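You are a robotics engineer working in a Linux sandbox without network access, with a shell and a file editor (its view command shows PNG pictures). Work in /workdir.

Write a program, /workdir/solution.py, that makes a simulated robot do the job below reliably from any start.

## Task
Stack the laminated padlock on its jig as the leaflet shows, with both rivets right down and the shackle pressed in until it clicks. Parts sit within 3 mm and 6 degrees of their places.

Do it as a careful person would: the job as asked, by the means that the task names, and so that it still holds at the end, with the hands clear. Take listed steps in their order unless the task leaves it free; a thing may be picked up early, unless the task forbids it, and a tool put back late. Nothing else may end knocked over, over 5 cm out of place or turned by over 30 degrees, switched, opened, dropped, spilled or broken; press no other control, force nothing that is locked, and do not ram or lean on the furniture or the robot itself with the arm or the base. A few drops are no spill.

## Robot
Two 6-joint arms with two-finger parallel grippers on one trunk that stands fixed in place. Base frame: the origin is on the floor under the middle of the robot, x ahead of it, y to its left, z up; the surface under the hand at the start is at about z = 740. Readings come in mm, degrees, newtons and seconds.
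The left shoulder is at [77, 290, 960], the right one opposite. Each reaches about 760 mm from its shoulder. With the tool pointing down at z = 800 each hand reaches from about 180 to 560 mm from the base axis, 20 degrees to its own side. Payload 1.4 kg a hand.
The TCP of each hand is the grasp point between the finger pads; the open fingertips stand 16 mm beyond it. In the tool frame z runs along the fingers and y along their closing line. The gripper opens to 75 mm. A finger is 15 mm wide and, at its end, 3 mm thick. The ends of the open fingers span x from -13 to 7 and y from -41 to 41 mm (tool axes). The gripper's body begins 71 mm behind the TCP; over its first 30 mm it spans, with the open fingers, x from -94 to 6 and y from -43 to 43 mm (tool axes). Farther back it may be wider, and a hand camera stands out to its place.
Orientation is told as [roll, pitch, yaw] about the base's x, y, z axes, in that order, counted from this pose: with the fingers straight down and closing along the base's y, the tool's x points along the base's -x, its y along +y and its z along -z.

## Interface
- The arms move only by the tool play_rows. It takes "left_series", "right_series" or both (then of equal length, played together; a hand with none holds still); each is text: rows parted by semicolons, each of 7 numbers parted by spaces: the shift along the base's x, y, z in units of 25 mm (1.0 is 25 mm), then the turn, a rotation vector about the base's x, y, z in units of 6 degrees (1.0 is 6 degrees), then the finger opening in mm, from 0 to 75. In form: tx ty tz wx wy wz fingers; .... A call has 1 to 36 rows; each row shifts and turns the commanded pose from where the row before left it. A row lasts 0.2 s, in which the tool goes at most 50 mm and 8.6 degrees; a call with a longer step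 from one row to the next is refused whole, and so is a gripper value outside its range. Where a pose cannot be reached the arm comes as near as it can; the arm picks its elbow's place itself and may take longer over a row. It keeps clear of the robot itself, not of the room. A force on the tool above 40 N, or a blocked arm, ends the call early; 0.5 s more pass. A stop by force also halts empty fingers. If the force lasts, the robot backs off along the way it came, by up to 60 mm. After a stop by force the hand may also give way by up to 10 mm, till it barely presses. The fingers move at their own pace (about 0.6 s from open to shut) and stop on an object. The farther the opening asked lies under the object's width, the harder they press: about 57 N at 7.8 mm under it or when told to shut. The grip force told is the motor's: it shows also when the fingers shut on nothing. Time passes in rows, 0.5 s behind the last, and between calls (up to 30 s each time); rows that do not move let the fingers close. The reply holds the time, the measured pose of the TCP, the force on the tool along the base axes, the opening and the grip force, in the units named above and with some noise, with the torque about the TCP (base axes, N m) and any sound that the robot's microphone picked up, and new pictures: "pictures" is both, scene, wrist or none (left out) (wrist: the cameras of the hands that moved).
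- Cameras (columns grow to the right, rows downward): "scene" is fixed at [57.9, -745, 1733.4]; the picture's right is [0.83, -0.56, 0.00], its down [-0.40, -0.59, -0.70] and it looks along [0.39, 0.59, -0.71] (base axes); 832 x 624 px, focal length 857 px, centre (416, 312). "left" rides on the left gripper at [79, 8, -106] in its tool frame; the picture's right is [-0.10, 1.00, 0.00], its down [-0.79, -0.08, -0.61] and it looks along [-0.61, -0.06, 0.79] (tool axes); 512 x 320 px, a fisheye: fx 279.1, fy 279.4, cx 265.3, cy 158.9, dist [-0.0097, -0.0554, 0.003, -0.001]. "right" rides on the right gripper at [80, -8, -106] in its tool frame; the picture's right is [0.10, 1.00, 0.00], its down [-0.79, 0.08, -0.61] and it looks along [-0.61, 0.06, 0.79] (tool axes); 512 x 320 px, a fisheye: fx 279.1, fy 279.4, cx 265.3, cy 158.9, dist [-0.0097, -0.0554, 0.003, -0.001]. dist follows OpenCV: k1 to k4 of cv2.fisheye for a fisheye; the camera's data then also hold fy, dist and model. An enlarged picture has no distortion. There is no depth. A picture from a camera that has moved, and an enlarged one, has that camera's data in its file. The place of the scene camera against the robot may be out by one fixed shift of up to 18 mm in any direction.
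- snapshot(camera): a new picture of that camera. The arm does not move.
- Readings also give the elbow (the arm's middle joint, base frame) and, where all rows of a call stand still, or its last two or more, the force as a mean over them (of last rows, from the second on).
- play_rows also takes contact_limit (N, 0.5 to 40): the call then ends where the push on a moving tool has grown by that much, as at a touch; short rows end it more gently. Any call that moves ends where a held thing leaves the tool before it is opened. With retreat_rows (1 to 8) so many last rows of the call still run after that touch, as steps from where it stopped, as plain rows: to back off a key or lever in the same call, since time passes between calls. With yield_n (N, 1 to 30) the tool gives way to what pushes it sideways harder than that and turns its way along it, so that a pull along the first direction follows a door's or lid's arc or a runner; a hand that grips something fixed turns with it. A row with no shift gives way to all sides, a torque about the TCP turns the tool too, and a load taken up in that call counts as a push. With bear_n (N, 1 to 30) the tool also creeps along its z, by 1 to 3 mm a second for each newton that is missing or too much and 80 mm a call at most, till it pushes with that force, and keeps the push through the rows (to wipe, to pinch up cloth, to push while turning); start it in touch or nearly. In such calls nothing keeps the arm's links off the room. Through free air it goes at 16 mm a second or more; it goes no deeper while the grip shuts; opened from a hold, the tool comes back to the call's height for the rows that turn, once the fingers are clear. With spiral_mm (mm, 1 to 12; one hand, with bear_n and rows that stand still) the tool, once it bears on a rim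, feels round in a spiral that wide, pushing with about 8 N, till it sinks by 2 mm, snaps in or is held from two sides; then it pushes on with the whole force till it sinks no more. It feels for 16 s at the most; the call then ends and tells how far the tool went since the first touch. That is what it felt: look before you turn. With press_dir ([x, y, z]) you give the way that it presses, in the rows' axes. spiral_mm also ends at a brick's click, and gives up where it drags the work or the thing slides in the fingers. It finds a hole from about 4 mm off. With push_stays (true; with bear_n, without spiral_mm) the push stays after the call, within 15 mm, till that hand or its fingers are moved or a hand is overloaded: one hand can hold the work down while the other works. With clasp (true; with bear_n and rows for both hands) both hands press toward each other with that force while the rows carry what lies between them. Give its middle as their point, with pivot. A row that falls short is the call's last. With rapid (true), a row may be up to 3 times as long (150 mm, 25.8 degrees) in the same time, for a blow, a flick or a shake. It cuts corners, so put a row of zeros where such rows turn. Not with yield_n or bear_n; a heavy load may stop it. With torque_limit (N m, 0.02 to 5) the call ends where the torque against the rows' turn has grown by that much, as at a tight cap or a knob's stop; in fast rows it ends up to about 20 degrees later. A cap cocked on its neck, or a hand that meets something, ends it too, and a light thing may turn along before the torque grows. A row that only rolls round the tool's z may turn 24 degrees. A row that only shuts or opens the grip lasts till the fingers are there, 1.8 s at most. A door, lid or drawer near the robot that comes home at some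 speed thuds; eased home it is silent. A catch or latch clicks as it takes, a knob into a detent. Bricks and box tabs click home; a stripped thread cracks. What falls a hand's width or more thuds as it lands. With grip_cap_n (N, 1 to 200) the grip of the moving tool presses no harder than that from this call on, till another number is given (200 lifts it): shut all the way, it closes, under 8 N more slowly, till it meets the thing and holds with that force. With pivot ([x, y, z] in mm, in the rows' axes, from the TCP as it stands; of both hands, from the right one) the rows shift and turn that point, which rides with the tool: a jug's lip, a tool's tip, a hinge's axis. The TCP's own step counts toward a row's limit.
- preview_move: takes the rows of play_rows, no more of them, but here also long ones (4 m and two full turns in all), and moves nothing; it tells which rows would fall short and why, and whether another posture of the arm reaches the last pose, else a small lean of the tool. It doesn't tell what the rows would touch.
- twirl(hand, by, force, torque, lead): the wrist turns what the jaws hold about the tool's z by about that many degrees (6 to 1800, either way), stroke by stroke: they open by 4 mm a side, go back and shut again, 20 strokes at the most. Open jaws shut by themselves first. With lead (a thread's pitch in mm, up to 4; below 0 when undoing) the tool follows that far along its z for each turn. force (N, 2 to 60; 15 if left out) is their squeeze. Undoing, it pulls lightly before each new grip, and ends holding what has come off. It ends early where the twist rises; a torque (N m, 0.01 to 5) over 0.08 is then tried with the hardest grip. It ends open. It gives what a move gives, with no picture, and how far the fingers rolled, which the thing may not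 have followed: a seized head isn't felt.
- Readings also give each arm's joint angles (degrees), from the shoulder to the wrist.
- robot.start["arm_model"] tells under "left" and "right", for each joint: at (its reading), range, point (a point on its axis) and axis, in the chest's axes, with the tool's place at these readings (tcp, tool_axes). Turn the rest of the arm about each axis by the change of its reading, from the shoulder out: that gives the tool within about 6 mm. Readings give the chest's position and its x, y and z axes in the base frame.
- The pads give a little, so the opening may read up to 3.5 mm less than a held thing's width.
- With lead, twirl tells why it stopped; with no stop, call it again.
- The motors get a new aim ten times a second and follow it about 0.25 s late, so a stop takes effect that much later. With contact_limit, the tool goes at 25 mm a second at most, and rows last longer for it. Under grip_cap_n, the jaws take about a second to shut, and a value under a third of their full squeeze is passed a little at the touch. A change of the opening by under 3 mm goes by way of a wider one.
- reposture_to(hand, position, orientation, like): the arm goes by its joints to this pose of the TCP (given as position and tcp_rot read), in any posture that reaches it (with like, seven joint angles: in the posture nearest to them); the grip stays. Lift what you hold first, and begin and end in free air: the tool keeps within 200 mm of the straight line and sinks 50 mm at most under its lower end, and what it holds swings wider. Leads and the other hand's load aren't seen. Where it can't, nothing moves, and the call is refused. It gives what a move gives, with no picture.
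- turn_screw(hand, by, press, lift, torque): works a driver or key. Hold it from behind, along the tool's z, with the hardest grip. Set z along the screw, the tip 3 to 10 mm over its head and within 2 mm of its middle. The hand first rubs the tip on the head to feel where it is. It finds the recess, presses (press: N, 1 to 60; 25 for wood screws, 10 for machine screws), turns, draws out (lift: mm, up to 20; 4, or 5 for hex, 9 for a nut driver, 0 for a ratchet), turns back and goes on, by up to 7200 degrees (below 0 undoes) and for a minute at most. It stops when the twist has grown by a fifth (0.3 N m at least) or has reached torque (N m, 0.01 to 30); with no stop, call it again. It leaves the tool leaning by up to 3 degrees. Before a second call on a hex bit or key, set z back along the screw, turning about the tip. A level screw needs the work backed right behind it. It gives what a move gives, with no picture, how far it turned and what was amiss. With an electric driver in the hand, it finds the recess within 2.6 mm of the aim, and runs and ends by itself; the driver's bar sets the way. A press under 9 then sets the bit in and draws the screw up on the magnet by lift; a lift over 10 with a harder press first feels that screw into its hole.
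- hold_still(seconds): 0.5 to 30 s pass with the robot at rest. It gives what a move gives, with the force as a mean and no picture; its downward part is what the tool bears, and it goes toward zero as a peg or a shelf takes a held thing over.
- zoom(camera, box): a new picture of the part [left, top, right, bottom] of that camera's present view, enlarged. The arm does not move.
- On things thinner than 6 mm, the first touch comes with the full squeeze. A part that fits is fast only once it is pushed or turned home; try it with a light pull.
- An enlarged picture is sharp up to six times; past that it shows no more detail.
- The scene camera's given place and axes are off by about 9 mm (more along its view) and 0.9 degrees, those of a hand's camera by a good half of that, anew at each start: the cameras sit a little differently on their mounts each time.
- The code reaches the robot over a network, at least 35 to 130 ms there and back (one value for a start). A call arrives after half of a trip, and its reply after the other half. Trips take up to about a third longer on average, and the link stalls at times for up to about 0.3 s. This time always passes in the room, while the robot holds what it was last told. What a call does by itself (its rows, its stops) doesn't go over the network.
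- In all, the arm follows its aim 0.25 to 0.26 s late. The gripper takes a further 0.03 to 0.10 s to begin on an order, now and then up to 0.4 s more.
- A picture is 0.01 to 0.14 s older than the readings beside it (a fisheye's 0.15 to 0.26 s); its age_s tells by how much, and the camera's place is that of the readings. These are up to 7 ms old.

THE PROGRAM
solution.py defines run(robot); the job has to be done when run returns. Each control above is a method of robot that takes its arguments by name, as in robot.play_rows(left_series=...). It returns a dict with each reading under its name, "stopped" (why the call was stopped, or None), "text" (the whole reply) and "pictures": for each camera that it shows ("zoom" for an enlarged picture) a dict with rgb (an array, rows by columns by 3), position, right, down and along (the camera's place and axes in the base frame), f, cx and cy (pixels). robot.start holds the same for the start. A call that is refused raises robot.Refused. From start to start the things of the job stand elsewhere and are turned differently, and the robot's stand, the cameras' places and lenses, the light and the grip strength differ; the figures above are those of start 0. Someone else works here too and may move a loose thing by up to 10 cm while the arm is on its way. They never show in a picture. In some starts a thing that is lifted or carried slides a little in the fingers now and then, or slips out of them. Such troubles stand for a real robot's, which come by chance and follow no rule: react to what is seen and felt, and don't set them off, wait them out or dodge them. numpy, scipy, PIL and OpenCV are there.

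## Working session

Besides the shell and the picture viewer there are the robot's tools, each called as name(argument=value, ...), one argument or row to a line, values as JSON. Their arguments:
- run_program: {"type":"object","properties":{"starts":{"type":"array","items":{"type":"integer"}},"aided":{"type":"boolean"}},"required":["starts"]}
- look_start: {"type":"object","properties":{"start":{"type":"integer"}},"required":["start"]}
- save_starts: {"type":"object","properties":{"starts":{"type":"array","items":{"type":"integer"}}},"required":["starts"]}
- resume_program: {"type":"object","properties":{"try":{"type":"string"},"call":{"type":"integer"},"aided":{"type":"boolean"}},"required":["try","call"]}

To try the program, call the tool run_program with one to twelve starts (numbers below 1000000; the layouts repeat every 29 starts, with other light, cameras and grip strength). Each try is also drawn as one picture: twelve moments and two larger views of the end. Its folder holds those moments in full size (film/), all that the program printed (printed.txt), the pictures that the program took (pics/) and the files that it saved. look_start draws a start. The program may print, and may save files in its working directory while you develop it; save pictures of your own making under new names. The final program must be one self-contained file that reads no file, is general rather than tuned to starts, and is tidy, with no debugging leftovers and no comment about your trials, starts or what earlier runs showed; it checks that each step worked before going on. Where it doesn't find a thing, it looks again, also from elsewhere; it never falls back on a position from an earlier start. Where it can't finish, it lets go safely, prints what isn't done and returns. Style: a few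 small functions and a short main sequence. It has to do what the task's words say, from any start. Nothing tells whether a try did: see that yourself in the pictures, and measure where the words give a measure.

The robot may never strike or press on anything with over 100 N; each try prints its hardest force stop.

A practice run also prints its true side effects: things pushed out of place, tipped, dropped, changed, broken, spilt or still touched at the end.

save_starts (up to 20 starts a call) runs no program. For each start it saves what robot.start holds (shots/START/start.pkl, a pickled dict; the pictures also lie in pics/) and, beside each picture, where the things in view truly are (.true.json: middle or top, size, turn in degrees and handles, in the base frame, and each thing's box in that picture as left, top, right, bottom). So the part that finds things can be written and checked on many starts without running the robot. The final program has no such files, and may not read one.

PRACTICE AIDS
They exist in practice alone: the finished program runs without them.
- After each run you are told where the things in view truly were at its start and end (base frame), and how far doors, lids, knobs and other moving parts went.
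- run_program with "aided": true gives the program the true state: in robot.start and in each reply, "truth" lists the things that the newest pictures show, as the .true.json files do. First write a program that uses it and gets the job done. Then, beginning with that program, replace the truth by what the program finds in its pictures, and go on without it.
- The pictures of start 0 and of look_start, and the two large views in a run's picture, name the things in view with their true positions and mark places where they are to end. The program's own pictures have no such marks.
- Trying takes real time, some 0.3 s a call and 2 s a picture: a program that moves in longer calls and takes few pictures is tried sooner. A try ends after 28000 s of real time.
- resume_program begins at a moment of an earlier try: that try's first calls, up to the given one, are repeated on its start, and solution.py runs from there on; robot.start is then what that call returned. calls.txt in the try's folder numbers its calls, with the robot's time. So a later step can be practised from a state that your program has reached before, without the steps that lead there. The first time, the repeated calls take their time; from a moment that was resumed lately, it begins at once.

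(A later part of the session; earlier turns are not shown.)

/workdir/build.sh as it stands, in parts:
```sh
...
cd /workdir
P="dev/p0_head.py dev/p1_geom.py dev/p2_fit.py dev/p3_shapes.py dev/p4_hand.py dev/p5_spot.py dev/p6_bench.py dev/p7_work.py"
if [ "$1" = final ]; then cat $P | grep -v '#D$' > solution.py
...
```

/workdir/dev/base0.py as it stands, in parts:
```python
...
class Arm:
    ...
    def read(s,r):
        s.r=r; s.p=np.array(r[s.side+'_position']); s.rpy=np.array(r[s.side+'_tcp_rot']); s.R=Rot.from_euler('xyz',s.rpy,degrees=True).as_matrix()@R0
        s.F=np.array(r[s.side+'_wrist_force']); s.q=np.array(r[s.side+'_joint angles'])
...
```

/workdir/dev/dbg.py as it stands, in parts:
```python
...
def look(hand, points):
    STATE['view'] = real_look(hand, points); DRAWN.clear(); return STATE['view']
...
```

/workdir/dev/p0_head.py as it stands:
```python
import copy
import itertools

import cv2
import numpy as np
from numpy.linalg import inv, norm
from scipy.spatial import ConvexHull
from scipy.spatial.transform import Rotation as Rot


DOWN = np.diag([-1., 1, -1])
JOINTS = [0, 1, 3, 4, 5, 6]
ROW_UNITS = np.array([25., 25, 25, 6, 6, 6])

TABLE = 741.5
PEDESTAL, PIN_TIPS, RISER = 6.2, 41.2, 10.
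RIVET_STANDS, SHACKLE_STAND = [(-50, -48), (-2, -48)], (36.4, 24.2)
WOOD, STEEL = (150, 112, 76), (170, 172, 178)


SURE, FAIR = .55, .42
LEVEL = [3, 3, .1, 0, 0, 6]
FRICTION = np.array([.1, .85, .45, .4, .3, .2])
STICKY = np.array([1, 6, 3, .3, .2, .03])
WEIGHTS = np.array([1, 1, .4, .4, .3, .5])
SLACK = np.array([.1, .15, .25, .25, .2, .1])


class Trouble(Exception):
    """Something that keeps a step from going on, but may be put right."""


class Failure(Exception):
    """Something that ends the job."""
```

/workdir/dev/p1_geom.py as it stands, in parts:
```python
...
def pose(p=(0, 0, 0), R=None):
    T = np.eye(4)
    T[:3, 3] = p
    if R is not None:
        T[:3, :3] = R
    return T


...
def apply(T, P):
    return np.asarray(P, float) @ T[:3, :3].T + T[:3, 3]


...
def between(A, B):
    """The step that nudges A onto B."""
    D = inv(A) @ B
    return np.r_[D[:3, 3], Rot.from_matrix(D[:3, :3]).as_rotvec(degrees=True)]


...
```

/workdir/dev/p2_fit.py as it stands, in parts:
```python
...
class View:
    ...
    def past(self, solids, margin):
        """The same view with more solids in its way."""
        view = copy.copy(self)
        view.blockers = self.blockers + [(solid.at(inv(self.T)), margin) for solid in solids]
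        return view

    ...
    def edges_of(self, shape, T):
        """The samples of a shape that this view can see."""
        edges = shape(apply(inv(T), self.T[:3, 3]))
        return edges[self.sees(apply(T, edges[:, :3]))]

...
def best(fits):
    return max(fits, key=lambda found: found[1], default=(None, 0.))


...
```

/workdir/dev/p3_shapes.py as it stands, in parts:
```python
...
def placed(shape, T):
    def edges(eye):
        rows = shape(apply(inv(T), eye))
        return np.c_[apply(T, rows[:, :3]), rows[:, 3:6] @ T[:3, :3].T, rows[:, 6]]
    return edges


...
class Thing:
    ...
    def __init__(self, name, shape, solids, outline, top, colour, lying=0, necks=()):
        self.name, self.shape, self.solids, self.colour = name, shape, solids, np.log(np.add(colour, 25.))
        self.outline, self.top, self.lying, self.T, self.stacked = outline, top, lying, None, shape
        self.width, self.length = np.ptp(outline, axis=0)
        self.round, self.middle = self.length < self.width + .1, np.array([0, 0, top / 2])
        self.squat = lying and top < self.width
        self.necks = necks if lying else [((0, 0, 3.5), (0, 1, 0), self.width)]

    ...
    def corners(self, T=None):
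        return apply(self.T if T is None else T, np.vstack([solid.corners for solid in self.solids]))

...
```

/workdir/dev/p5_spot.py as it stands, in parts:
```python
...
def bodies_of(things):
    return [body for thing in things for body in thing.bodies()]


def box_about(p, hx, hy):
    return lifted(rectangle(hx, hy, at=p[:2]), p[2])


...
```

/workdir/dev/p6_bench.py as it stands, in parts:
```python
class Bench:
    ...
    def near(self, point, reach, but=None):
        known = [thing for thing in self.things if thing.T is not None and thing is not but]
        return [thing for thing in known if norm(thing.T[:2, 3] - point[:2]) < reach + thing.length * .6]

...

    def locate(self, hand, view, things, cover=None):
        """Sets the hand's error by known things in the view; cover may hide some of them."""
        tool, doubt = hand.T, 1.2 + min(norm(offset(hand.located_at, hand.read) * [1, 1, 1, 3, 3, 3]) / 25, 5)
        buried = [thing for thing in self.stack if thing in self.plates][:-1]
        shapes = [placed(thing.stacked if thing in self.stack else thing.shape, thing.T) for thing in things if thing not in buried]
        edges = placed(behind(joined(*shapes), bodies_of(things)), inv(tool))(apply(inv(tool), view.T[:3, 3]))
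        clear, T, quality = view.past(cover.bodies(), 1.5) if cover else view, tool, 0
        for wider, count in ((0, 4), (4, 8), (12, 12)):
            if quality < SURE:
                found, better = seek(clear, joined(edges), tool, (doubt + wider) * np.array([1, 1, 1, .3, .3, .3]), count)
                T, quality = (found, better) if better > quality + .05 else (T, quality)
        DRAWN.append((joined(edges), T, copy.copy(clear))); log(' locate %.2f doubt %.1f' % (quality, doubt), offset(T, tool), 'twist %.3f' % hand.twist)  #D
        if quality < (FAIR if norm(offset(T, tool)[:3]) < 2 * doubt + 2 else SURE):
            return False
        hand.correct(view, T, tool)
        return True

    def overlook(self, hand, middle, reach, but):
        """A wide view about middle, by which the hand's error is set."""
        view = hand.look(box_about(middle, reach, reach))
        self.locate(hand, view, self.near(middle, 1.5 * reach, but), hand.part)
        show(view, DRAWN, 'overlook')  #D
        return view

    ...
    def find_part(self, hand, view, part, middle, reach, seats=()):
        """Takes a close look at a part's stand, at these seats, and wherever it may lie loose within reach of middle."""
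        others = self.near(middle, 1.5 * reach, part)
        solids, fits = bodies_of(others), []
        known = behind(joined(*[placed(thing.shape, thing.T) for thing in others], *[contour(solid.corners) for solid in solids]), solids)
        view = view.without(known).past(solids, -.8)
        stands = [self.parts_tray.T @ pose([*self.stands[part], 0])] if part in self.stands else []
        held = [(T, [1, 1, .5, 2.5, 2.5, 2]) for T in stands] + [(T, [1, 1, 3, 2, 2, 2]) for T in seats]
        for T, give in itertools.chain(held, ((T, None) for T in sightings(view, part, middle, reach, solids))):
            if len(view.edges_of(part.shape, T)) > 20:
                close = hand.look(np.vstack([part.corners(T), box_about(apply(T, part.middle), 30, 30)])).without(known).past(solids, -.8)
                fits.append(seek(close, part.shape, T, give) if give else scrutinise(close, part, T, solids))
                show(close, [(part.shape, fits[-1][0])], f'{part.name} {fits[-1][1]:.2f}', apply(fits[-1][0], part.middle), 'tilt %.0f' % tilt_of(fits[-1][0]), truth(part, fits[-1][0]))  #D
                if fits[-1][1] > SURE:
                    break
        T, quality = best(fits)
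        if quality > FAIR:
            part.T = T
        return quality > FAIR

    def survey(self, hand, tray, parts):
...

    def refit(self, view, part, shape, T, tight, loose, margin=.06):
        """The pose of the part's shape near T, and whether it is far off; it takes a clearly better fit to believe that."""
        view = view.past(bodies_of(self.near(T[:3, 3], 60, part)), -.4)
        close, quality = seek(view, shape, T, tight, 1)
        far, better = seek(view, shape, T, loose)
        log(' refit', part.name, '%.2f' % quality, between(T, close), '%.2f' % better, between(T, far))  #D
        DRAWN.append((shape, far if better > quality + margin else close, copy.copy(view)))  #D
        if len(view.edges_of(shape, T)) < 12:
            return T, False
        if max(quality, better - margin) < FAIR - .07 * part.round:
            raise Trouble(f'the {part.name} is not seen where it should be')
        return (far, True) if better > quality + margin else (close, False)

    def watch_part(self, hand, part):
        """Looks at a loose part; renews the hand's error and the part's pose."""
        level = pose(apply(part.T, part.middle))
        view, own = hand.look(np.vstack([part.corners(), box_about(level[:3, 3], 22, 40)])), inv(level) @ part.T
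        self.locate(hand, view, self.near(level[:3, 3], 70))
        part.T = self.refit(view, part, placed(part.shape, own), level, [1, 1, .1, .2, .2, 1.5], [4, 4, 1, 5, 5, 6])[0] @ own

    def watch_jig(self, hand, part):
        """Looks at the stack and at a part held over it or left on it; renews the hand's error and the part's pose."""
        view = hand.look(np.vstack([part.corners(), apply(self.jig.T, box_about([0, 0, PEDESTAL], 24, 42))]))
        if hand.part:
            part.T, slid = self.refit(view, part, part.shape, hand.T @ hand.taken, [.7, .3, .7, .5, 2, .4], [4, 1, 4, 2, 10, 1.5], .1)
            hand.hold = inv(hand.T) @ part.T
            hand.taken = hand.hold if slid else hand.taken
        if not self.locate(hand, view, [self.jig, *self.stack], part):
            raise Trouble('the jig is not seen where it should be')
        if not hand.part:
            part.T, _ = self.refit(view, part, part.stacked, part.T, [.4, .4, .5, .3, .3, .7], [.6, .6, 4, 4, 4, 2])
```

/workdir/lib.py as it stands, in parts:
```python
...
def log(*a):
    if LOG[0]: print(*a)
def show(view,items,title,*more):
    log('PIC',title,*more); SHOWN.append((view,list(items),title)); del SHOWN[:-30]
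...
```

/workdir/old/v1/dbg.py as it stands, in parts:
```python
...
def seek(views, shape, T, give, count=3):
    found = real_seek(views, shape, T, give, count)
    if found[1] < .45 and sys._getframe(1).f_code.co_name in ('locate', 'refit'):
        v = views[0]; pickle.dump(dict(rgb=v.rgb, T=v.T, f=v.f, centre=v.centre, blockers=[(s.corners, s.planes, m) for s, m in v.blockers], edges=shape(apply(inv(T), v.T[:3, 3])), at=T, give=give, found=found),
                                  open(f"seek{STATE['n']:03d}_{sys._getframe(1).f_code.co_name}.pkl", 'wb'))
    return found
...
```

```bash
cd /workdir && cat dev/p7_work.py
```

```text
# ---------------------------------------------------------------- handling the parts

class Step:
    """A part and its seat: at the place at on the thing guide.

    mouth is the height over the seat at which it begins to go in, depth how far below that it is surely in, drop the height
    from which it may be let go, foot that of the fingertips over its base, and lean the most that they may lean against it."""

    def __init__(self, part, guide, at, mouth, depth, drop, foot, lean, clicks=False):
        self.part, self.guide, self.at, self.clicks = part, guide, at, clicks
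        self.mouth, self.depth, self.drop, self.foot, self.lean = mouth, depth, drop, foot, lean

    def seat(self):
        return pose(apply(self.guide.T, self.at), turn('z', yaw_of(self.guide.T)))

    def height(self):
        return between(self.seat(), self.part.T)[2]

    def tool(self, hand, height):
        return raised(self.seat(), height) @ inv(hand.hold)


def leaflet(bench):
    """The steps of the leaflet, in its order."""
    plates = [Step(plate, bench.jig, (0, 0, PEDESTAL + 5 * k), PIN_TIPS - PEDESTAL - 5 * k, 2.8, 2, -1, 46) for k, plate in enumerate(bench.plates)]
    first, second, shackle, cylinder, bar = bench.smalls
    core, latch, cover = [bench.plates[k] for k in (1, 4, 5)]
    return [*plates[:2], Step(cylinder, core, (0, 0, 0), 5, 2.5, .5, 7, 42), *plates[2:5],
            Step(bar, latch, (0, 0, 0), 5, 2.2, 1.5, 1.2, 46), plates[5],
            Step(first, cover, (-9.5, 25, -25), 30, 3.5, 2, 29, 57), Step(second, cover, (9.5, -25, -25), 30, 3.5, 2, 29, 57),
            Step(shackle, cover, (0, 0, -20), 25, 3.5, 1, 34, 57, clicks=True)]


def grasp_pose(point, yaw, roll, lean, under):
    """The tool's pose with the point between its pads, and its fingertips so far under it."""
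    T, corner = tool_at((0, 0, 0), 0, lean), np.copysign(6, lean)
    T[:3, 3] = [-corner * (1 - abs(lean) / 45), 0, -under] - apply(T, (corner, 0, 16))
    return pose(point, turn('z', yaw) @ turn('x', roll)) @ T


def pinches(step):
    """The point, closing line and width of each pinch on a part; with the part's pose, if that line is its y."""
    part = step.part
    for spin in range(0, 360, 10 if part.round else 180):
        T = part.T @ pose(R=turn('z', spin))
        yield apply(T, (0, 0, step.foot + 3.5)), T[:3, 1], part.length, T
    for (point, along, width), side in itertools.product(part.necks, (1, -1)):
        yield apply(part.T, point), side * unit(np.cross(part.T[:3, :3] @ along, (.01, 0, 1))), width, None


def grasps(step):
    """The ways to close on a part: cost, whether it can go to its seat from there, its pose, the tool's pose, and the width."""
    for point, line, width, T in pinches(step):
        yaw, roll = np.degrees([np.arctan2(-line[0], line[1]), np.arcsin(line[2])])
        for lean, under in itertools.product(range(-35, 50, 5), (3.5, 2)) if abs(yaw) < 130 and abs(roll) < 40 else ():
            tool = grasp_pose(point, yaw, roll, lean, under)
            own = 90 if T is None else np.degrees(np.arctan2(tool[:3, 2] @ T[:3, 0], -tool[:3, 2] @ T[:3, 2]))
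            direct, topple = bool(3 < own < step.lean), np.clip(abs(own - 5) - 45, 0, 25) / 5 * step.part.squat
            cost = abs(own - 20) / 10 if direct else 14 + abs(lean - 15) / 20 + topple + 3 * (T is None)
            yield cost + abs(yaw) / 30 + abs(roll) / 6 + (3.5 - under) / 2, direct, T if direct else step.part.T, tool, width


def crowding(solids, points):
    """A cost that grows as the points come near the solids; close over them counts less than close beside."""
    under, beside = [min(solid.gap(points + [0, 0, up]).min() for solid in solids) for up in (0, 3.5)]
    return 2 * max(0, 4 - beside) + 6 * max(0, .5 - under) if under > -2.5 else np.inf


def plan_grasp(bench, step):
    """The hand, grasp and opening that are best in reach and keep clearest of the part's neighbours."""
    part, least, plan = step.part, np.inf, None
    solids = [prism(rectangle(2000, 2000), 0, TABLE), *bodies_of(bench.near(part.T[:3, 3], 130, part))]
    for cost, direct, T, tool, width in sorted(grasps(step), key=lambda grasp: grasp[0]):
        if cost < least:
            cost, opening = min((cost + extra + crowding(solids, apply(tool, gripper_cloud(width + slack))), width + slack)
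                                for extra, slack in ((0, 11), (1, 6)))
        ends = [tool] + [step.seat() @ inv(T) @ tool] * direct
        for hand in (bench.left, bench.right):
            total = cost + 3 * (hand is not bench.side_of(T[:3, 3]))
            for end, height in itertools.product(ends, (0, 55)):
                total += hand.strain(raised(end, height)) if total < least else 0
            if total < least:
                least, plan = total, (hand, direct, T, inv(T) @ tool, min(opening, 75), width)
    if not plan:
        raise Trouble(f'the {part.name} cannot be gripped where it is')
    log('plan', part.name, plan[0].side, 'direct' if plan[1] else 'rough', 'cost %.1f' % least, 'own lean %.0f' % tilt_of(plan[3]), 'tool', Rot.from_matrix((plan[2] @ plan[3])[:3, :3] @ DOWN).as_euler('yxz', degrees=True) * [-1, 1, 1], 'open %.1f' % plan[4], 'foot %.1f' % apply(plan[3], (6, 0, 16))[2])  #D
    return plan


def pick(bench, step):
    """Steers the open fingers down about a part and grips it."""
    part = step.part
    hand, direct, part.T, grasp, hand.grip, width = plan_grasp(bench, step)
    clear = part.corners()[:, 2].max() - apply(part.T @ grasp, gripper_cloud(width))[:, 2].min()
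    bench.travel(bench.make_room(hand), raised(part.T @ grasp, clear + 25))
    bench.overlook(hand, part.T[:3, 3], 60 if part.corners()[:, 2].min() > TABLE + 4 else 130, part)
    for height, within in ((clear + 6, 2.), (0, .7), (0, .7), (0, .7)):
        bench.watch_part(hand, part)
        if hand.miss(part.T @ grasp) < 1:
            break
        hand.settle(raised(part.T @ grasp, height), within)
    hold = inv(hand.T) @ part.T
    hand.fingers_to(0)
    log('gripped', hand.opening, between(part.T @ grasp, hand.T))  #D
    if not -4.5 < hand.opening - width < 1.5:
        raise Trouble(f'the {part.name} was not gripped')
    hand.part, hand.source, hand.tries = part, part.T[:3, 3], 2 * direct
    hand.hold = hand.taken = moved(hold, np.eye(6)[1] * -apply(hold @ grasp, (0, 0, 13))[1])


def let_go(hand):
    """Eases the arm, opens the fingers and draws them up."""
    hand.go(hand.T, pace=8.)
    hand.part = None
    hand.fingers_to(hand.grip or min(hand.opening + 10, 75))
    hand.go(raised(hand.T, 25), pace=8.)


def lay_down(bench, hand):
    """Lays the part in the fingers on the free table before the boards, turned so that a better grasp is open."""
    part, options = hand.part, []
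    edge = min(board.corners()[:, 0].min() for board in bench.things[:3])
    spots = [np.array([edge - 65, y * hand.sign, TABLE]) for y in (150, 90, 210)]
    spot = min(spots, key=lambda spot: len(bench.near(spot, 35, part)))
    for yaw, lean in itertools.product(range(-120, 121, 10), range(-30, 43, 6)):
        tool = tool_at((0, 0, 0), yaw, lean)
        T = tool @ hand.hold
        upright = angle_between(T[:3, 2], (0, 0, 1))
        askew = angle_between(T[:3, 2], turn('z', -100 * hand.sign)[:, 0]) + 30 if part.lying else upright + abs((yaw_of(T) + 90) % 180 - 90) / 2
        askew = upright if part.squat and upright < 30 else askew
        lowest = np.vstack([part.corners(T), apply(tool, gripper_cloud(part.length))])[:, 2].min()
        options.append((askew / 4 + abs(lean - 15) / 30 + abs(yaw) / 100, pose(spot - [*apply(T, part.middle)[:2], lowest - 1]) @ tool))
    cost, goal = min(((cost + hand.strain(goal), goal) for cost, goal in sorted(options, key=lambda option: option[0])[:150]), key=lambda option: option[0])
    log('lay down', part.name, 'cost %.1f' % cost, Rot.from_matrix(goal[:3, :3] @ DOWN).as_euler('yxz', degrees=True) * [-1, 1, 1], 'part tilt %.0f' % tilt_of(goal @ hand.hold))  #D
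    bench.travel(hand, raised(goal, 20))
    bench.overlook(hand, spot, 130, part)
    hand.settle(goal, 1.5)
    let_go(hand)


def feed(bench, hand, step, bias):
    """Lowers the part in small steps, steering it toward its seat; tells whether it went into the mouth."""
    part, free, touches = step.part, None, 0
    for k in range(30):
        if k % 2 == 0 and step.height() < step.mouth + 9:
            bench.watch_jig(hand, part)
        miss, gap = offset(part.T, step.seat()) + np.eye(6)[0] * bias, step.height() - step.mouth
        log(' feed', k, 'gap %.1f' % gap, miss, 'lag', offset(hand.aim, hand.read)[:3])  #D
        if gap < -step.depth or touches > 6:
            break
        if gap > 1.2 or free is None:
            free = hand.aim[2, 3] - gap
            hand.shift(np.r_[.7 * miss[:2], -np.clip(gap / 2 - norm(miss[:2]) + .7, .6, 3.5), .5 * miss[3:]], part.T)
        else:
            touches += 1
            side = unit(miss[:2]) * np.clip(1.2 * norm(miss[:2]), 0, 1.5)
            hand.shift(np.r_[side, -np.clip(hand.aim[2, 3] - free + 10, 0, 3), 0, 0, .5 * miss[5]], part.T)
    return gap < -step.depth and norm(miss[:2]) < 3 + abs(bias)


def sink(hand, step):
    """Takes a part that has gone in down to its seat; tells whether it got near enough to drop home."""
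    drop = step.drop + max(0, step.foot - 1 - apply(inv(hand.hold), (6, 0, 16))[2])
    for _ in range(3):
        if step.height() > drop + 1:
            hand.go(step.tool(hand, max(drop - 1, step.height() - 15)), pace=6.)
    for _ in range(4):
        if step.height() > drop + 1:
            hand.shift(np.r_[offset(step.part.T, step.seat())[:2], -3, 0, 0, 0], step.part.T)
    log('release at', between(step.seat(), step.part.T))  #D
    return step.height() < min(drop + 6, step.mouth - step.depth)


def snap(hand):
    """Presses the shackle down, harder step by step, till it clicks."""
    for _ in range(16):
        if 'snap' in hand.heard:
            break
        hand.shift(np.eye(6)[2] * -2.5, hand.T)
    return 'snap' in hand.heard


def insert(bench, hand, step):
    """Lines the part up over its seat and takes it home; where it lands on the rim, it is lifted and set on again."""
    hand.tries -= 1
    sabotage(bench, hand, step)  #D
    bench.travel(hand, step.tool(hand, step.mouth + 25))
    bench.overlook(hand, bench.jig.T[:3, 3], 60, step.part)
    for attempt, bias in enumerate([0] * 4 + [-.7, .7, -1.4, 1.4]):
        if attempt:
            hand.go(step.tool(hand, step.mouth + 22), pace=10.)
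        bench.watch_jig(hand, step.part)
        hand.go(step.tool(hand, step.mouth + 13), pace=8.)
        hand.heard = ''
        if feed(bench, hand, step, bias) and sink(hand, step) and (not step.clicks or snap(hand)):
            return let_go(hand)
    raise Trouble(f'the {step.part.name} does not go in')


def check_seat(bench, hand, step):
    """Looks from above whether the part lies right down in its seat; in doubt, also from another side."""
    part, seat = step.part, step.seat()
    for yaw in (0, -20 * hand.sign):
        part.T = seat
        bench.travel(hand, tool_at(apply(seat, (0, 0, max(part.top, step.mouth) + 36)), yaw, 30))
        seen = bench.watch_jig(hand, part)
        log('seated', seen, between(seat, part.T))  #D
        if seen and abs(step.height()) < 2 and tilt_of(part.T) < 4 and 'pop' not in hand.heard:
            part.T = pose([*part.T[:2, 3], seat[2, 3]], turn('z', yaw_of(part.T)))
            return bench.stack.append(part)
    raise Trouble(f'the {part.name} is not right down')


def recover(bench, hand, step):
    """After trouble, a part that is not fit to stay in the fingers is laid down, and one that is not in them is looked for."""
    hand.fingers_to(hand.grip)
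    if not hand.part or hand.opening < 1.5:
        place = (step.part.T[:3, 3] + hand.source) / 2 if hand.part else step.part.T[:3, 3]
        let_go(hand)
    elif not hand.tries:
        lay_down(bench, hand)
        place = step.part.T[:3, 3]
    else:
        return
    hand.grip = 75
    bench.search(step.part, place, [raised(step.seat(), height) for height in np.arange(0, step.mouth + 6, 10)] * bool(norm((place - step.seat()[:3, 3])[:2]) < 10))


def fit_part(bench, step):
    """Takes a part to its seat, and tries anew after trouble."""
    for attempt in range(12):
        try:
            if attempt:
                recover(bench, bench.hand, step)
            if not bench.hand.part:
                pick(bench, step)
            if bench.hand.tries:
                insert(bench, bench.hand, step)
                return check_seat(bench, bench.hand, step)
        except Trouble as trouble:
            log('TROUBLE', trouble)  #D
            print(f'Trying again: {trouble}.')
    raise Failure(f'the {step.part.name} could not be fitted')


def prepare(bench):
    """Calibrates both cameras and finds the jig and all parts."""
    for hand in (bench.left, bench.right):
        hand.calibrate()
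    bench.survey(bench.left, bench.plate_tray, bench.plates)
    bench.survey(bench.make_room(bench.right), bench.parts_tray, bench.smalls)


def withdraw(bench):
    """Lays down what is still held and takes both hands clear."""
    for hand in (bench.left, bench.right):
        try:
            if hand.part:
                lay_down(bench, hand)
            bench.park(hand)
        except Trouble as trouble:
            print(f'The {hand.side} hand stays where it is: {trouble}.')
            hand.fingers_to(75)


def run(robot):
    bench = Bench(robot)
    steps = leaflet(bench)
    try:
        prepare(bench)
        for step in steps:
            if checkpoint(bench, steps.index(step)): continue  #D
            fit_part(bench, step)
    except (Trouble, Failure, robot.Refused) as reason:
        log('FAILED', traceback.format_exc())  #D
        print(f'Stopped: {reason}. Not fitted:', ', '.join(step.part.name for step in steps if step.part not in bench.stack))
    withdraw(bench)
```

```bash
cd /workdir && cat dev/dbg.py dev/draw.py; cat lg.sh st.py v.py; ls runs | tail -5; ls runs/021* | head
```

```text
import pickle, sys, time, traceback, os
np.set_printoptions(precision=2, suppress=True, linewidth=220, floatmode='fixed')
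STATE = dict(n=0, calls=0, robot=None, first=0, truth={}); DRAWN = []; LOGF = open('log.txt', 'w'); RECORD = []; WATCH = []
def log(*a):
    print(f"[{STATE['calls']}]", *a, file=LOGF, flush=True)
def sound(reply):
    return 'SOUND ' + str(reply['heard']) if 'heard' in reply else ''
def truth(part, T):
    c = [t for t in STATE['truth'].get('now', []) if t['name'] == part.name]
    if not c or T is None: return ''
    t = min(c, key=lambda t: norm(np.array(t['centre'][:2]) - T[:2, 3]))
    return f"TRUE {t['centre']} yaw {t['yaw']} tilt {t['tilt']} z {t['foot_top_z']}"
def show(view, items, title, *more):
    log('PIC', STATE['n'], title, *more)
    cv2.imwrite(f"v{STATE['n']:03d}.jpg", draw(view, items, f"{STATE['n']} {title}")[..., ::-1], [cv2.IMWRITE_JPEG_QUALITY, 92]); STATE['n'] += 1
def snapshot_state(bench):
    return copy.deepcopy(dict(things=[t.T for t in bench.things], stack=[bench.things.index(t) for t in bench.stack],
        hands=[{k: (bench.things.index(v) if k == 'part' and v else v) for k, v in h.__dict__.items() if k not in ('robot', 'reply', 'lens', 'model')} for h in (bench.left, bench.right)]))
def checkpoint(bench, k):
    if k < STATE['first']: return True
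    if k >= STOP: raise SystemExit
    log('=== STEP', k, 'cpu %.0f' % time.process_time(), 't', bench.left.reply['t'], bench.right.reply['t']); pickle.dump((k, snapshot_state(bench), dict(STATE['robot'].start)), open(f'state{k}.pkl', 'wb'))
def resume(bench):
    k, s, _ = pickle.load(open(RESUME, 'rb')); STATE['first'] = k
    for t, T in zip(bench.things, s['things']): t.T = T
    bench.stack = [bench.things[i] for i in s['stack']]
    for h, d in zip((bench.left, bench.right), s['hands']):
        h.__dict__.update(d); h.part = None if d['part'] is None else bench.things[d['part']]
class Spy:
    def __init__(self, robot):
        self.robot, self.start, self.Refused = robot, robot.start, robot.Refused
        if RESUME: self.start = pickle.load(open(RESUME, 'rb'))[2]
    def __getattr__(self, name):
        def call(**k):
            r = getattr(self.robot, name)(**k); STATE['calls'] += 1
            RECORD.append((name, k, {a: b for a, b in r.items() if a not in ('pictures',)}))
            if r.get('truth'): STATE['truth']['now'] = r['truth']['things'] if isinstance(r['truth'], dict) else r['truth']
            return r
        return call
real_look = Hand.look
def look(hand, points):
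    STATE['view'] = real_look(hand, points); DRAWN.clear(); return STATE['view']
Hand.look = look
def watched(name):
    real = getattr(Bench, name)
    def watch(bench, hand, part):
        WATCH.append(dict(n=STATE['calls'], pic=STATE['n'], name=name, state=snapshot_state(bench), side=hand.side, part=bench.things.index(part)))
        try: return real(bench, hand, part)
        finally:
            if name != 'search': show(STATE['view'], DRAWN, part.name, 'at', between(bench.jig.T, part.T), truth(part, part.T))
    setattr(Bench, name, watch)
for name in ('watch_part', 'watch_jig'): watched(name)
real_find = Bench.find_part
def find_part(bench, hand, view, part, middle, reach, seats=()):
    WATCH.append(dict(n=STATE['calls'], pic=STATE['n'], name='find', state=snapshot_state(bench), side=hand.side, part=bench.things.index(part), viewT=view.T, middle=middle, seats=seats, wide=STATE['wide']))
    return real_find(bench, hand, view, part, middle, reach, seats)
Bench.find_part = find_part
real_over = Bench.overlook
def overlook(bench, *a):
    STATE['wide'] = STATE['calls']; return real_over(bench, *a)
Bench.overlook = overlook
DROPPED = set()
def sabotage(bench, hand, step):
    k = bench.things.index(step.part)
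    if k not in DROPS or k in DROPPED: return
    DROPPED.add(k); rng = np.random.default_rng(int(abs(hand.joints.sum()) * 1000))
    way = (step.seat() @ inv(hand.hold))[:3, 3] - hand.T[:3, 3]; way[2] = 0
    up = raised(hand.T, 30 + rng.uniform(0, 25)); hand.go(up); hand.go(pose(way * rng.uniform(.05, .5)) @ up)
    hand.fingers_to(min(hand.opening + 8, 75)); hand.go(raised(hand.T, 15)); hand.fingers_to(0); log('SABOTAGE', step.part.name)
    raise Trouble('dropped on purpose')
real_prepare = prepare
def prepare(bench):
    resume(bench) if RESUME else real_prepare(bench)
real_run = run
def run(robot):
    STATE['robot'] = Spy(robot)
    try: real_run(STATE['robot'])
    except SystemExit: pass
    except Exception as e:
        log(traceback.format_exc()); print(repr(e)[:200])
    pickle.dump((RECORD, {a: b for a, b in robot.start.items() if a != 'pictures'}), open('record.pkl', 'wb')); pickle.dump(WATCH, open('watch.pkl', 'wb'))
    log('END cpu %.0f' % time.process_time())
def draw(v,items,txt=''):
    im=np.ascontiguousarray(v.rgb.copy())
    for it in items:
        shape,T=it[:2]; w=it[2] if len(it)>2 else v
        e=w.edges_of(shape,T)
        if not len(e): continue
        uv,n=w.project(e,T); o,s=w.match(uv,n,1.)
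        for p,oo,ss in zip(uv,o,s):
            q=np.round(p).astype(int); im[q[1]:q[1]+1,q[0]-1:q[0]+2]=im[q[1]-1:q[1]+2,q[0]:q[0]+1]=(0,255,0) if ss*np.exp(-.5*(oo/.9)**2)>.3 else (255,0,0)
    for i,t in enumerate(txt.split('\n')): cv2.putText(im,t,(4,14+16*i),0,.5,(255,255,0))
    return im
#!/bin/bash
# lg.sh RUN FROMSTEP TOSTEP [grep-pattern-to-drop]
f=$(ls -d runs/$1*|head -1)/log.txt
awk -v a=$2 -v b=$3 '/=== STEP/{s=$4} s>=a&&s<=b&&s!=""' $f | grep -vE "${4:-  play}" | sed -E 's/ +/ /g; s/\[ /[/g; s/ yaw -?[0-9.]+ tilt/ tilt/; s/\.0,/,/g; s/\.0\]/]/g; s/ error \[[^]]*\]//; s/ sag \[[^]]*\]//' | cut -c1-170
import re,sys,glob
for d in sorted(glob.glob(f'runs/{sys.argv[1]}*')):
    L=open(d+'/log.txt').read().split('\n'); k=None; out={}
    for l in L:
        m=re.search(r'=== STEP (\d+)',l)
        if m: k=int(m[1]); out[k]=''
        if k is None: continue
        if re.search(r' feed 0 ',l): out[k]+='f'
        if 'gripped' in l and 'TROUBLE' not in l: out[k]+='g'
        if 'TROUBLE' in l: out[k]+='!'
        if 'snap' in l: out[k]+='S'
        m=re.search(r'release at \[(.*?)\]',l)
        if m: out[k]+='(%.0f)'%float(m[1].split()[2])
    print(d[5:].replace('_start',':'),' '.join(f'{k}:{v}' for k,v in out.items()), '|', re.sub(r'\s+',' ',L[-2])[:30])
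import sys,cv2,glob,numpy as np
from show import mont
run=glob.glob(f'runs/{sys.argv[1]}*')[0]; idx=[]
for a in sys.argv[3:]:
    idx+=list(range(int(a.split('-')[0]),int(a.split('-')[-1])+1))
ims=[cv2.imread(f'{run}/v{i:03d}.jpg') for i in idx]; ims=[i[...,::-1] for i in ims if i is not None]
mont(ims,int(sys.argv[2]),size=min(700,2000//int(sys.argv[2])))
020_start23
020_start24
020_start25
021_start19
021_start9
runs/021_start19:
calls.txt
film
film.png
log.txt
pics
printed.txt
record.pkl
solution.py
state0.pkl
```

View /workdir/start0/pics/000_scene.png

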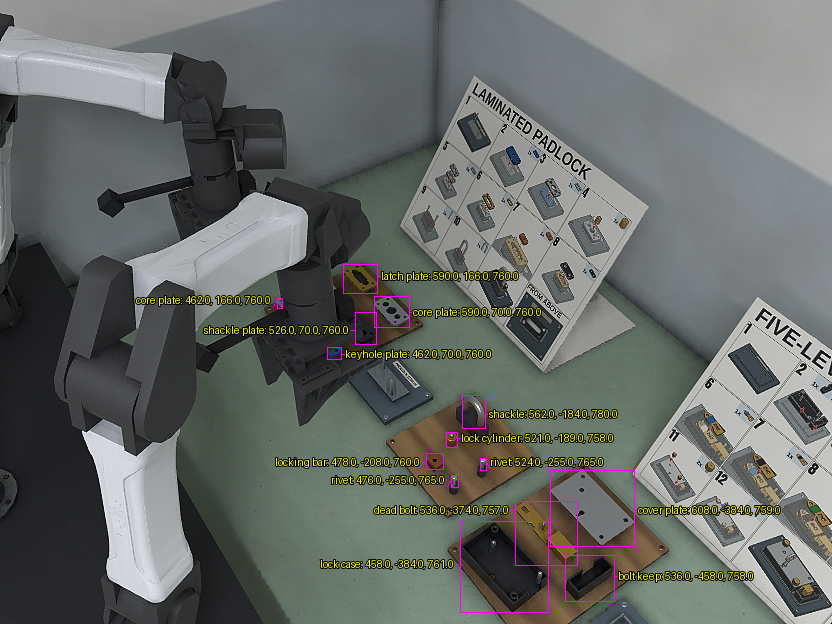

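```bash
cd /workdir && cp -r dev old/v3a && python - <<'E'
import re
p='dev/p6_bench.py'; s=open(p).read()
s=s.replace('''    def locate(self, hand, view, things, cover=None):
        """Sets the hand's error by known things in the view; cover may hide some of them."""''','''    def locate(self, hand, view, things, cover=None, tries=2):
        """Sets the hand's error by known things in the view; cover may hide some of them. Each try searches wider."""''')
s=s.replace("for wider, count in ((0, 4), (4, 8), (12, 12)):","for wider, count in ((0, 4), (4, 8), (12, 12))[:tries]:")
s=s.replace("self.locate(hand, view, self.near(middle, 1.5 * reach, but), hand.part)","self.locate(hand, view, self.near(middle, 1.5 * reach, but), hand.part, 3)")
s=s.replace('''        T, quality = best(fits)
        if quality > FAIR:
            part.T = T
        return quality > FAIR
''','''        T, quality = best(fits)
        if quality > FOUND:
            part.T = T
        return quality > FOUND
''')
i=s.index('    def refit(')
s=s[:i]+'''    def refit(self, view, part, shape, T, tight, loose, margin=.06):
        """The pose of the part's shape near T, its score, and whether it is far off; it takes a clearly better fit to believe that."""
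        view = view.past(bodies_of(self.near(T[:3, 3], 60, part)), -.4)
        if len(view.edges_of(shape, T)) < 12:
            return T, FAIR, False
        close, quality = seek(view, shape, T, tight, 1)
        far, better = seek(view, shape, T, loose)
        log(' refit', part.name, '%.2f' % quality, between(T, close), '%.2f' % better, between(T, far))  #D
        DRAWN.append((shape, far if better > quality + margin else close, copy.copy(view)))  #D
        return (far, better - margin, True) if better - margin > quality else (close, quality, False)

    def watch_part(self, hand, part):
        """Looks at a loose part; renews the hand's error and the part's pose."""
        level = pose(apply(part.T, part.middle))
        view, own = hand.look(np.vstack([part.corners(), box_about(level[:3, 3], 22, 40)])), inv(level) @ part.T
        self.locate(hand, view, self.near(level[:3, 3], 70, None if part in self.plates else part))
        T, quality, _ = self.refit(view, part, placed(part.shape, own), level, [1, 1, .1, .2, .2, 1.5], [4, 4, 1, 5, 5, 6])
        require(quality > part.faint, f'the {part.name} is not seen where it was')
        part.T = T @ own

    def watch_jig(self, hand, part):
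        """A view of the stack and of a part held over it or left on it; renews the hand's error and its hold on the part."""
        view = hand.look(np.vstack([part.corners(), apply(self.jig.T, box_about([0, 0, PEDESTAL], 24, 42))]))
        if hand.part:
            T, quality, slid = self.refit(view, part, part.shape, hand.T @ hand.taken, [.7, .3, .7, .5, 2, .4], [4, 1, 4, 2, 10, 1.5], .1)
            require(quality > part.faint, f'the {part.name} is not seen in the fingers')
            part.T, hand.hold = T, inv(hand.T) @ T
            hand.taken = hand.hold if slid else hand.taken
        require(self.locate(hand, view, [self.jig, *self.stack], part), 'the jig is not seen where it should be')
        return view

    def watch_seat(self, hand, part):
        """Looks at a part left on the stack; renews its pose and tells whether it is seen there."""
        part.T, quality, _ = self.refit(self.watch_jig(hand, part), part, part.stacked, part.T, [.4, .4, .5, .3, .3, .7], [.6, .6, 4, 4, 4, 2])
        return quality > part.faint + .1 * (not part.round)
'''
open(p,'w').write(s)
p='dev/p0_head.py'; s=open(p).read()
s=s.replace("SURE, FAIR = .55, .42","SURE, FOUND, FAIR = .55, .47, .42")
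s=s.replace('''    """Something that ends the job."""
''','''    """Something that ends the job."""


def require(condition, trouble):
    if not condition:
        raise Trouble(trouble)
''')
open(p,'w').write(s)
p='dev/p3_shapes.py'; s=open(p).read()
s=s.replace("        self.squat = lying and top < self.width\n","        self.squat, self.faint = lying and top < self.width, .35 if self.round else .41\n")
s=s.replace("""    necks are the places (point, direction, width) across which it can be gripped to be moved about.\"\"\"""","""    necks are the places (point, direction, width) across which it can be gripped to be moved about.
    A score under faint means that it is not where it is expected.\"\"\"""")
open(p,'w').write(s)
p='dev/p7_work.py'; s=open(p).read()
s=s.replace("        seen = bench.watch_jig(hand, part)\n","        seen = bench.watch_seat(hand, part)\n")
open(p,'w').write(s)
p='dev/dbg.py'; s=open(p).read()
s=s.replace("""        try: return real(bench, hand, part)
        finally:
            if name != 'search': show(""","""        try: return real(bench, hand, part)
        finally:
            if name != 'watch_jig' or hand.part: show(""").replace("for name in ('watch_part', 'watch_jig')","for name in ('watch_part', 'watch_jig', 'watch_seat')")
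open(p,'w').write(s)
E
./build.sh; cat t13.py; cat lib.py
```

```text
1366 solution.py
from lib import *
LOG[0]=True
rng=np.random.default_rng(int(sys.argv[2]))
run=sys.argv[1]; W=watches(run); seen=set()
for w in W:
    if w['name']=='watch_part' and w['part'] not in seen and w['part'] in (9,11,12):
      seen.add(w['part'])
      for rep in range(4):
        b,h,p,f=restore(run,w); st=[s for s in leaflet(b) if s.part is p][0]
        R=turn('z',rng.uniform(0,360))@turn('y',p.lying); xy=[rng.uniform(380,620),rng.uniform(-280,-100)]
        T=pose([*xy,800],R)@pose(-p.middle); solids=bodies_of(b.near(T[:3,3],200,p))
        pts=np.vstack([p.corners(T),np.linspace(T[:3,3],apply(T,2*p.middle),20)])
        for dz in np.arange(0,80,.2):
            if (pts[:,2]-dz).min()<TABLE+.2 or min(s.gap(pts-[0,0,dz]).min() for s in solids)<.2: break
        p.T=raised(T,-dz); print('##',p.name,apply(p.T,p.middle).round(),'yaw %.0f'%yaw_of(p.T))
        for k in range(3):
            t=time.time()
            try: h,direct,p.T,g,o,wd=plan_grasp(b,st)
            except Trouble as e: print(e); break
            if direct: break
            h.part=p; h.hold=inv(g); G={}
            b.travel=lambda hand,goal:G.update(goal=raised(goal,-20)); b.overlook=lambda *a:None; h.settle=lambda *a:None; import lib; lib.let_go=lambda h:None
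            lay_down(b,h); h.part=None; T=G['goal']@h.hold; m=apply(T,p.middle)
            R=np.eye(3) if tilt_of(T)<31 else turn('z',np.degrees(np.arctan2(T[1,2],T[0,2])))@turn('y',p.lying)
            T=pose(m,R)@pose(-p.middle); p.T=raised(T,TABLE-p.corners(T)[:,2].min()); print('    %.1fs'%(time.time()-t))
import pickle,sys,time,glob,os
for f in ('p0_head','p1_geom','p2_fit','p3_shapes','p4_hand','p5_spot','p6_bench','p7_work'): exec(open(f'dev/{f}.py').read())
from show import mont
from replay import Fake,picture
np.set_printoptions(precision=2,suppress=True,linewidth=200)
exec(open('dev/draw.py').read())
LOG=[False]; DRAWN=[]; SHOWN=[]
def log(*a):
    if LOG[0]: print(*a)
def show(view,items,title,*more):
    log('PIC',title,*more); SHOWN.append((view,list(items),title)); del SHOWN[:-30]
def truth(*a): return ''
def sound(r): return ''
FAKES={}
def restore(run,w):
    d=f'runs/{run}'
    if d not in FAKES: f=Fake(d); FAKES[d]=(f,Bench(f))
    f,b=FAKES[d]; f.n=w['n']; s=copy.deepcopy(w['state']); b.stack=[b.things[i] for i in s["stack"]]
    for t,T in zip(b.things,s['things']): t.T=T
    for h,dd in zip((b.left,b.right),s['hands']):
        h.__dict__.update(dd); h.part=None if dd['part'] is None else b.things[dd['part']]
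    return b,getattr(b,w['side']),b.things[w['part']],f
def watches(run):
    return pickle.load(open(f'runs/{run}/watch.pkl','rb'))
def true_things(f):
    tr=f.R[f.n-1][2].get('truth') or []
    return tr['things'] if isinstance(tr,dict) else tr
def sabotage(*a): pass
def view_at(f,n,T):
    v=View(picture(f.d,f.idx[n+1])); v.T=T; return v
```

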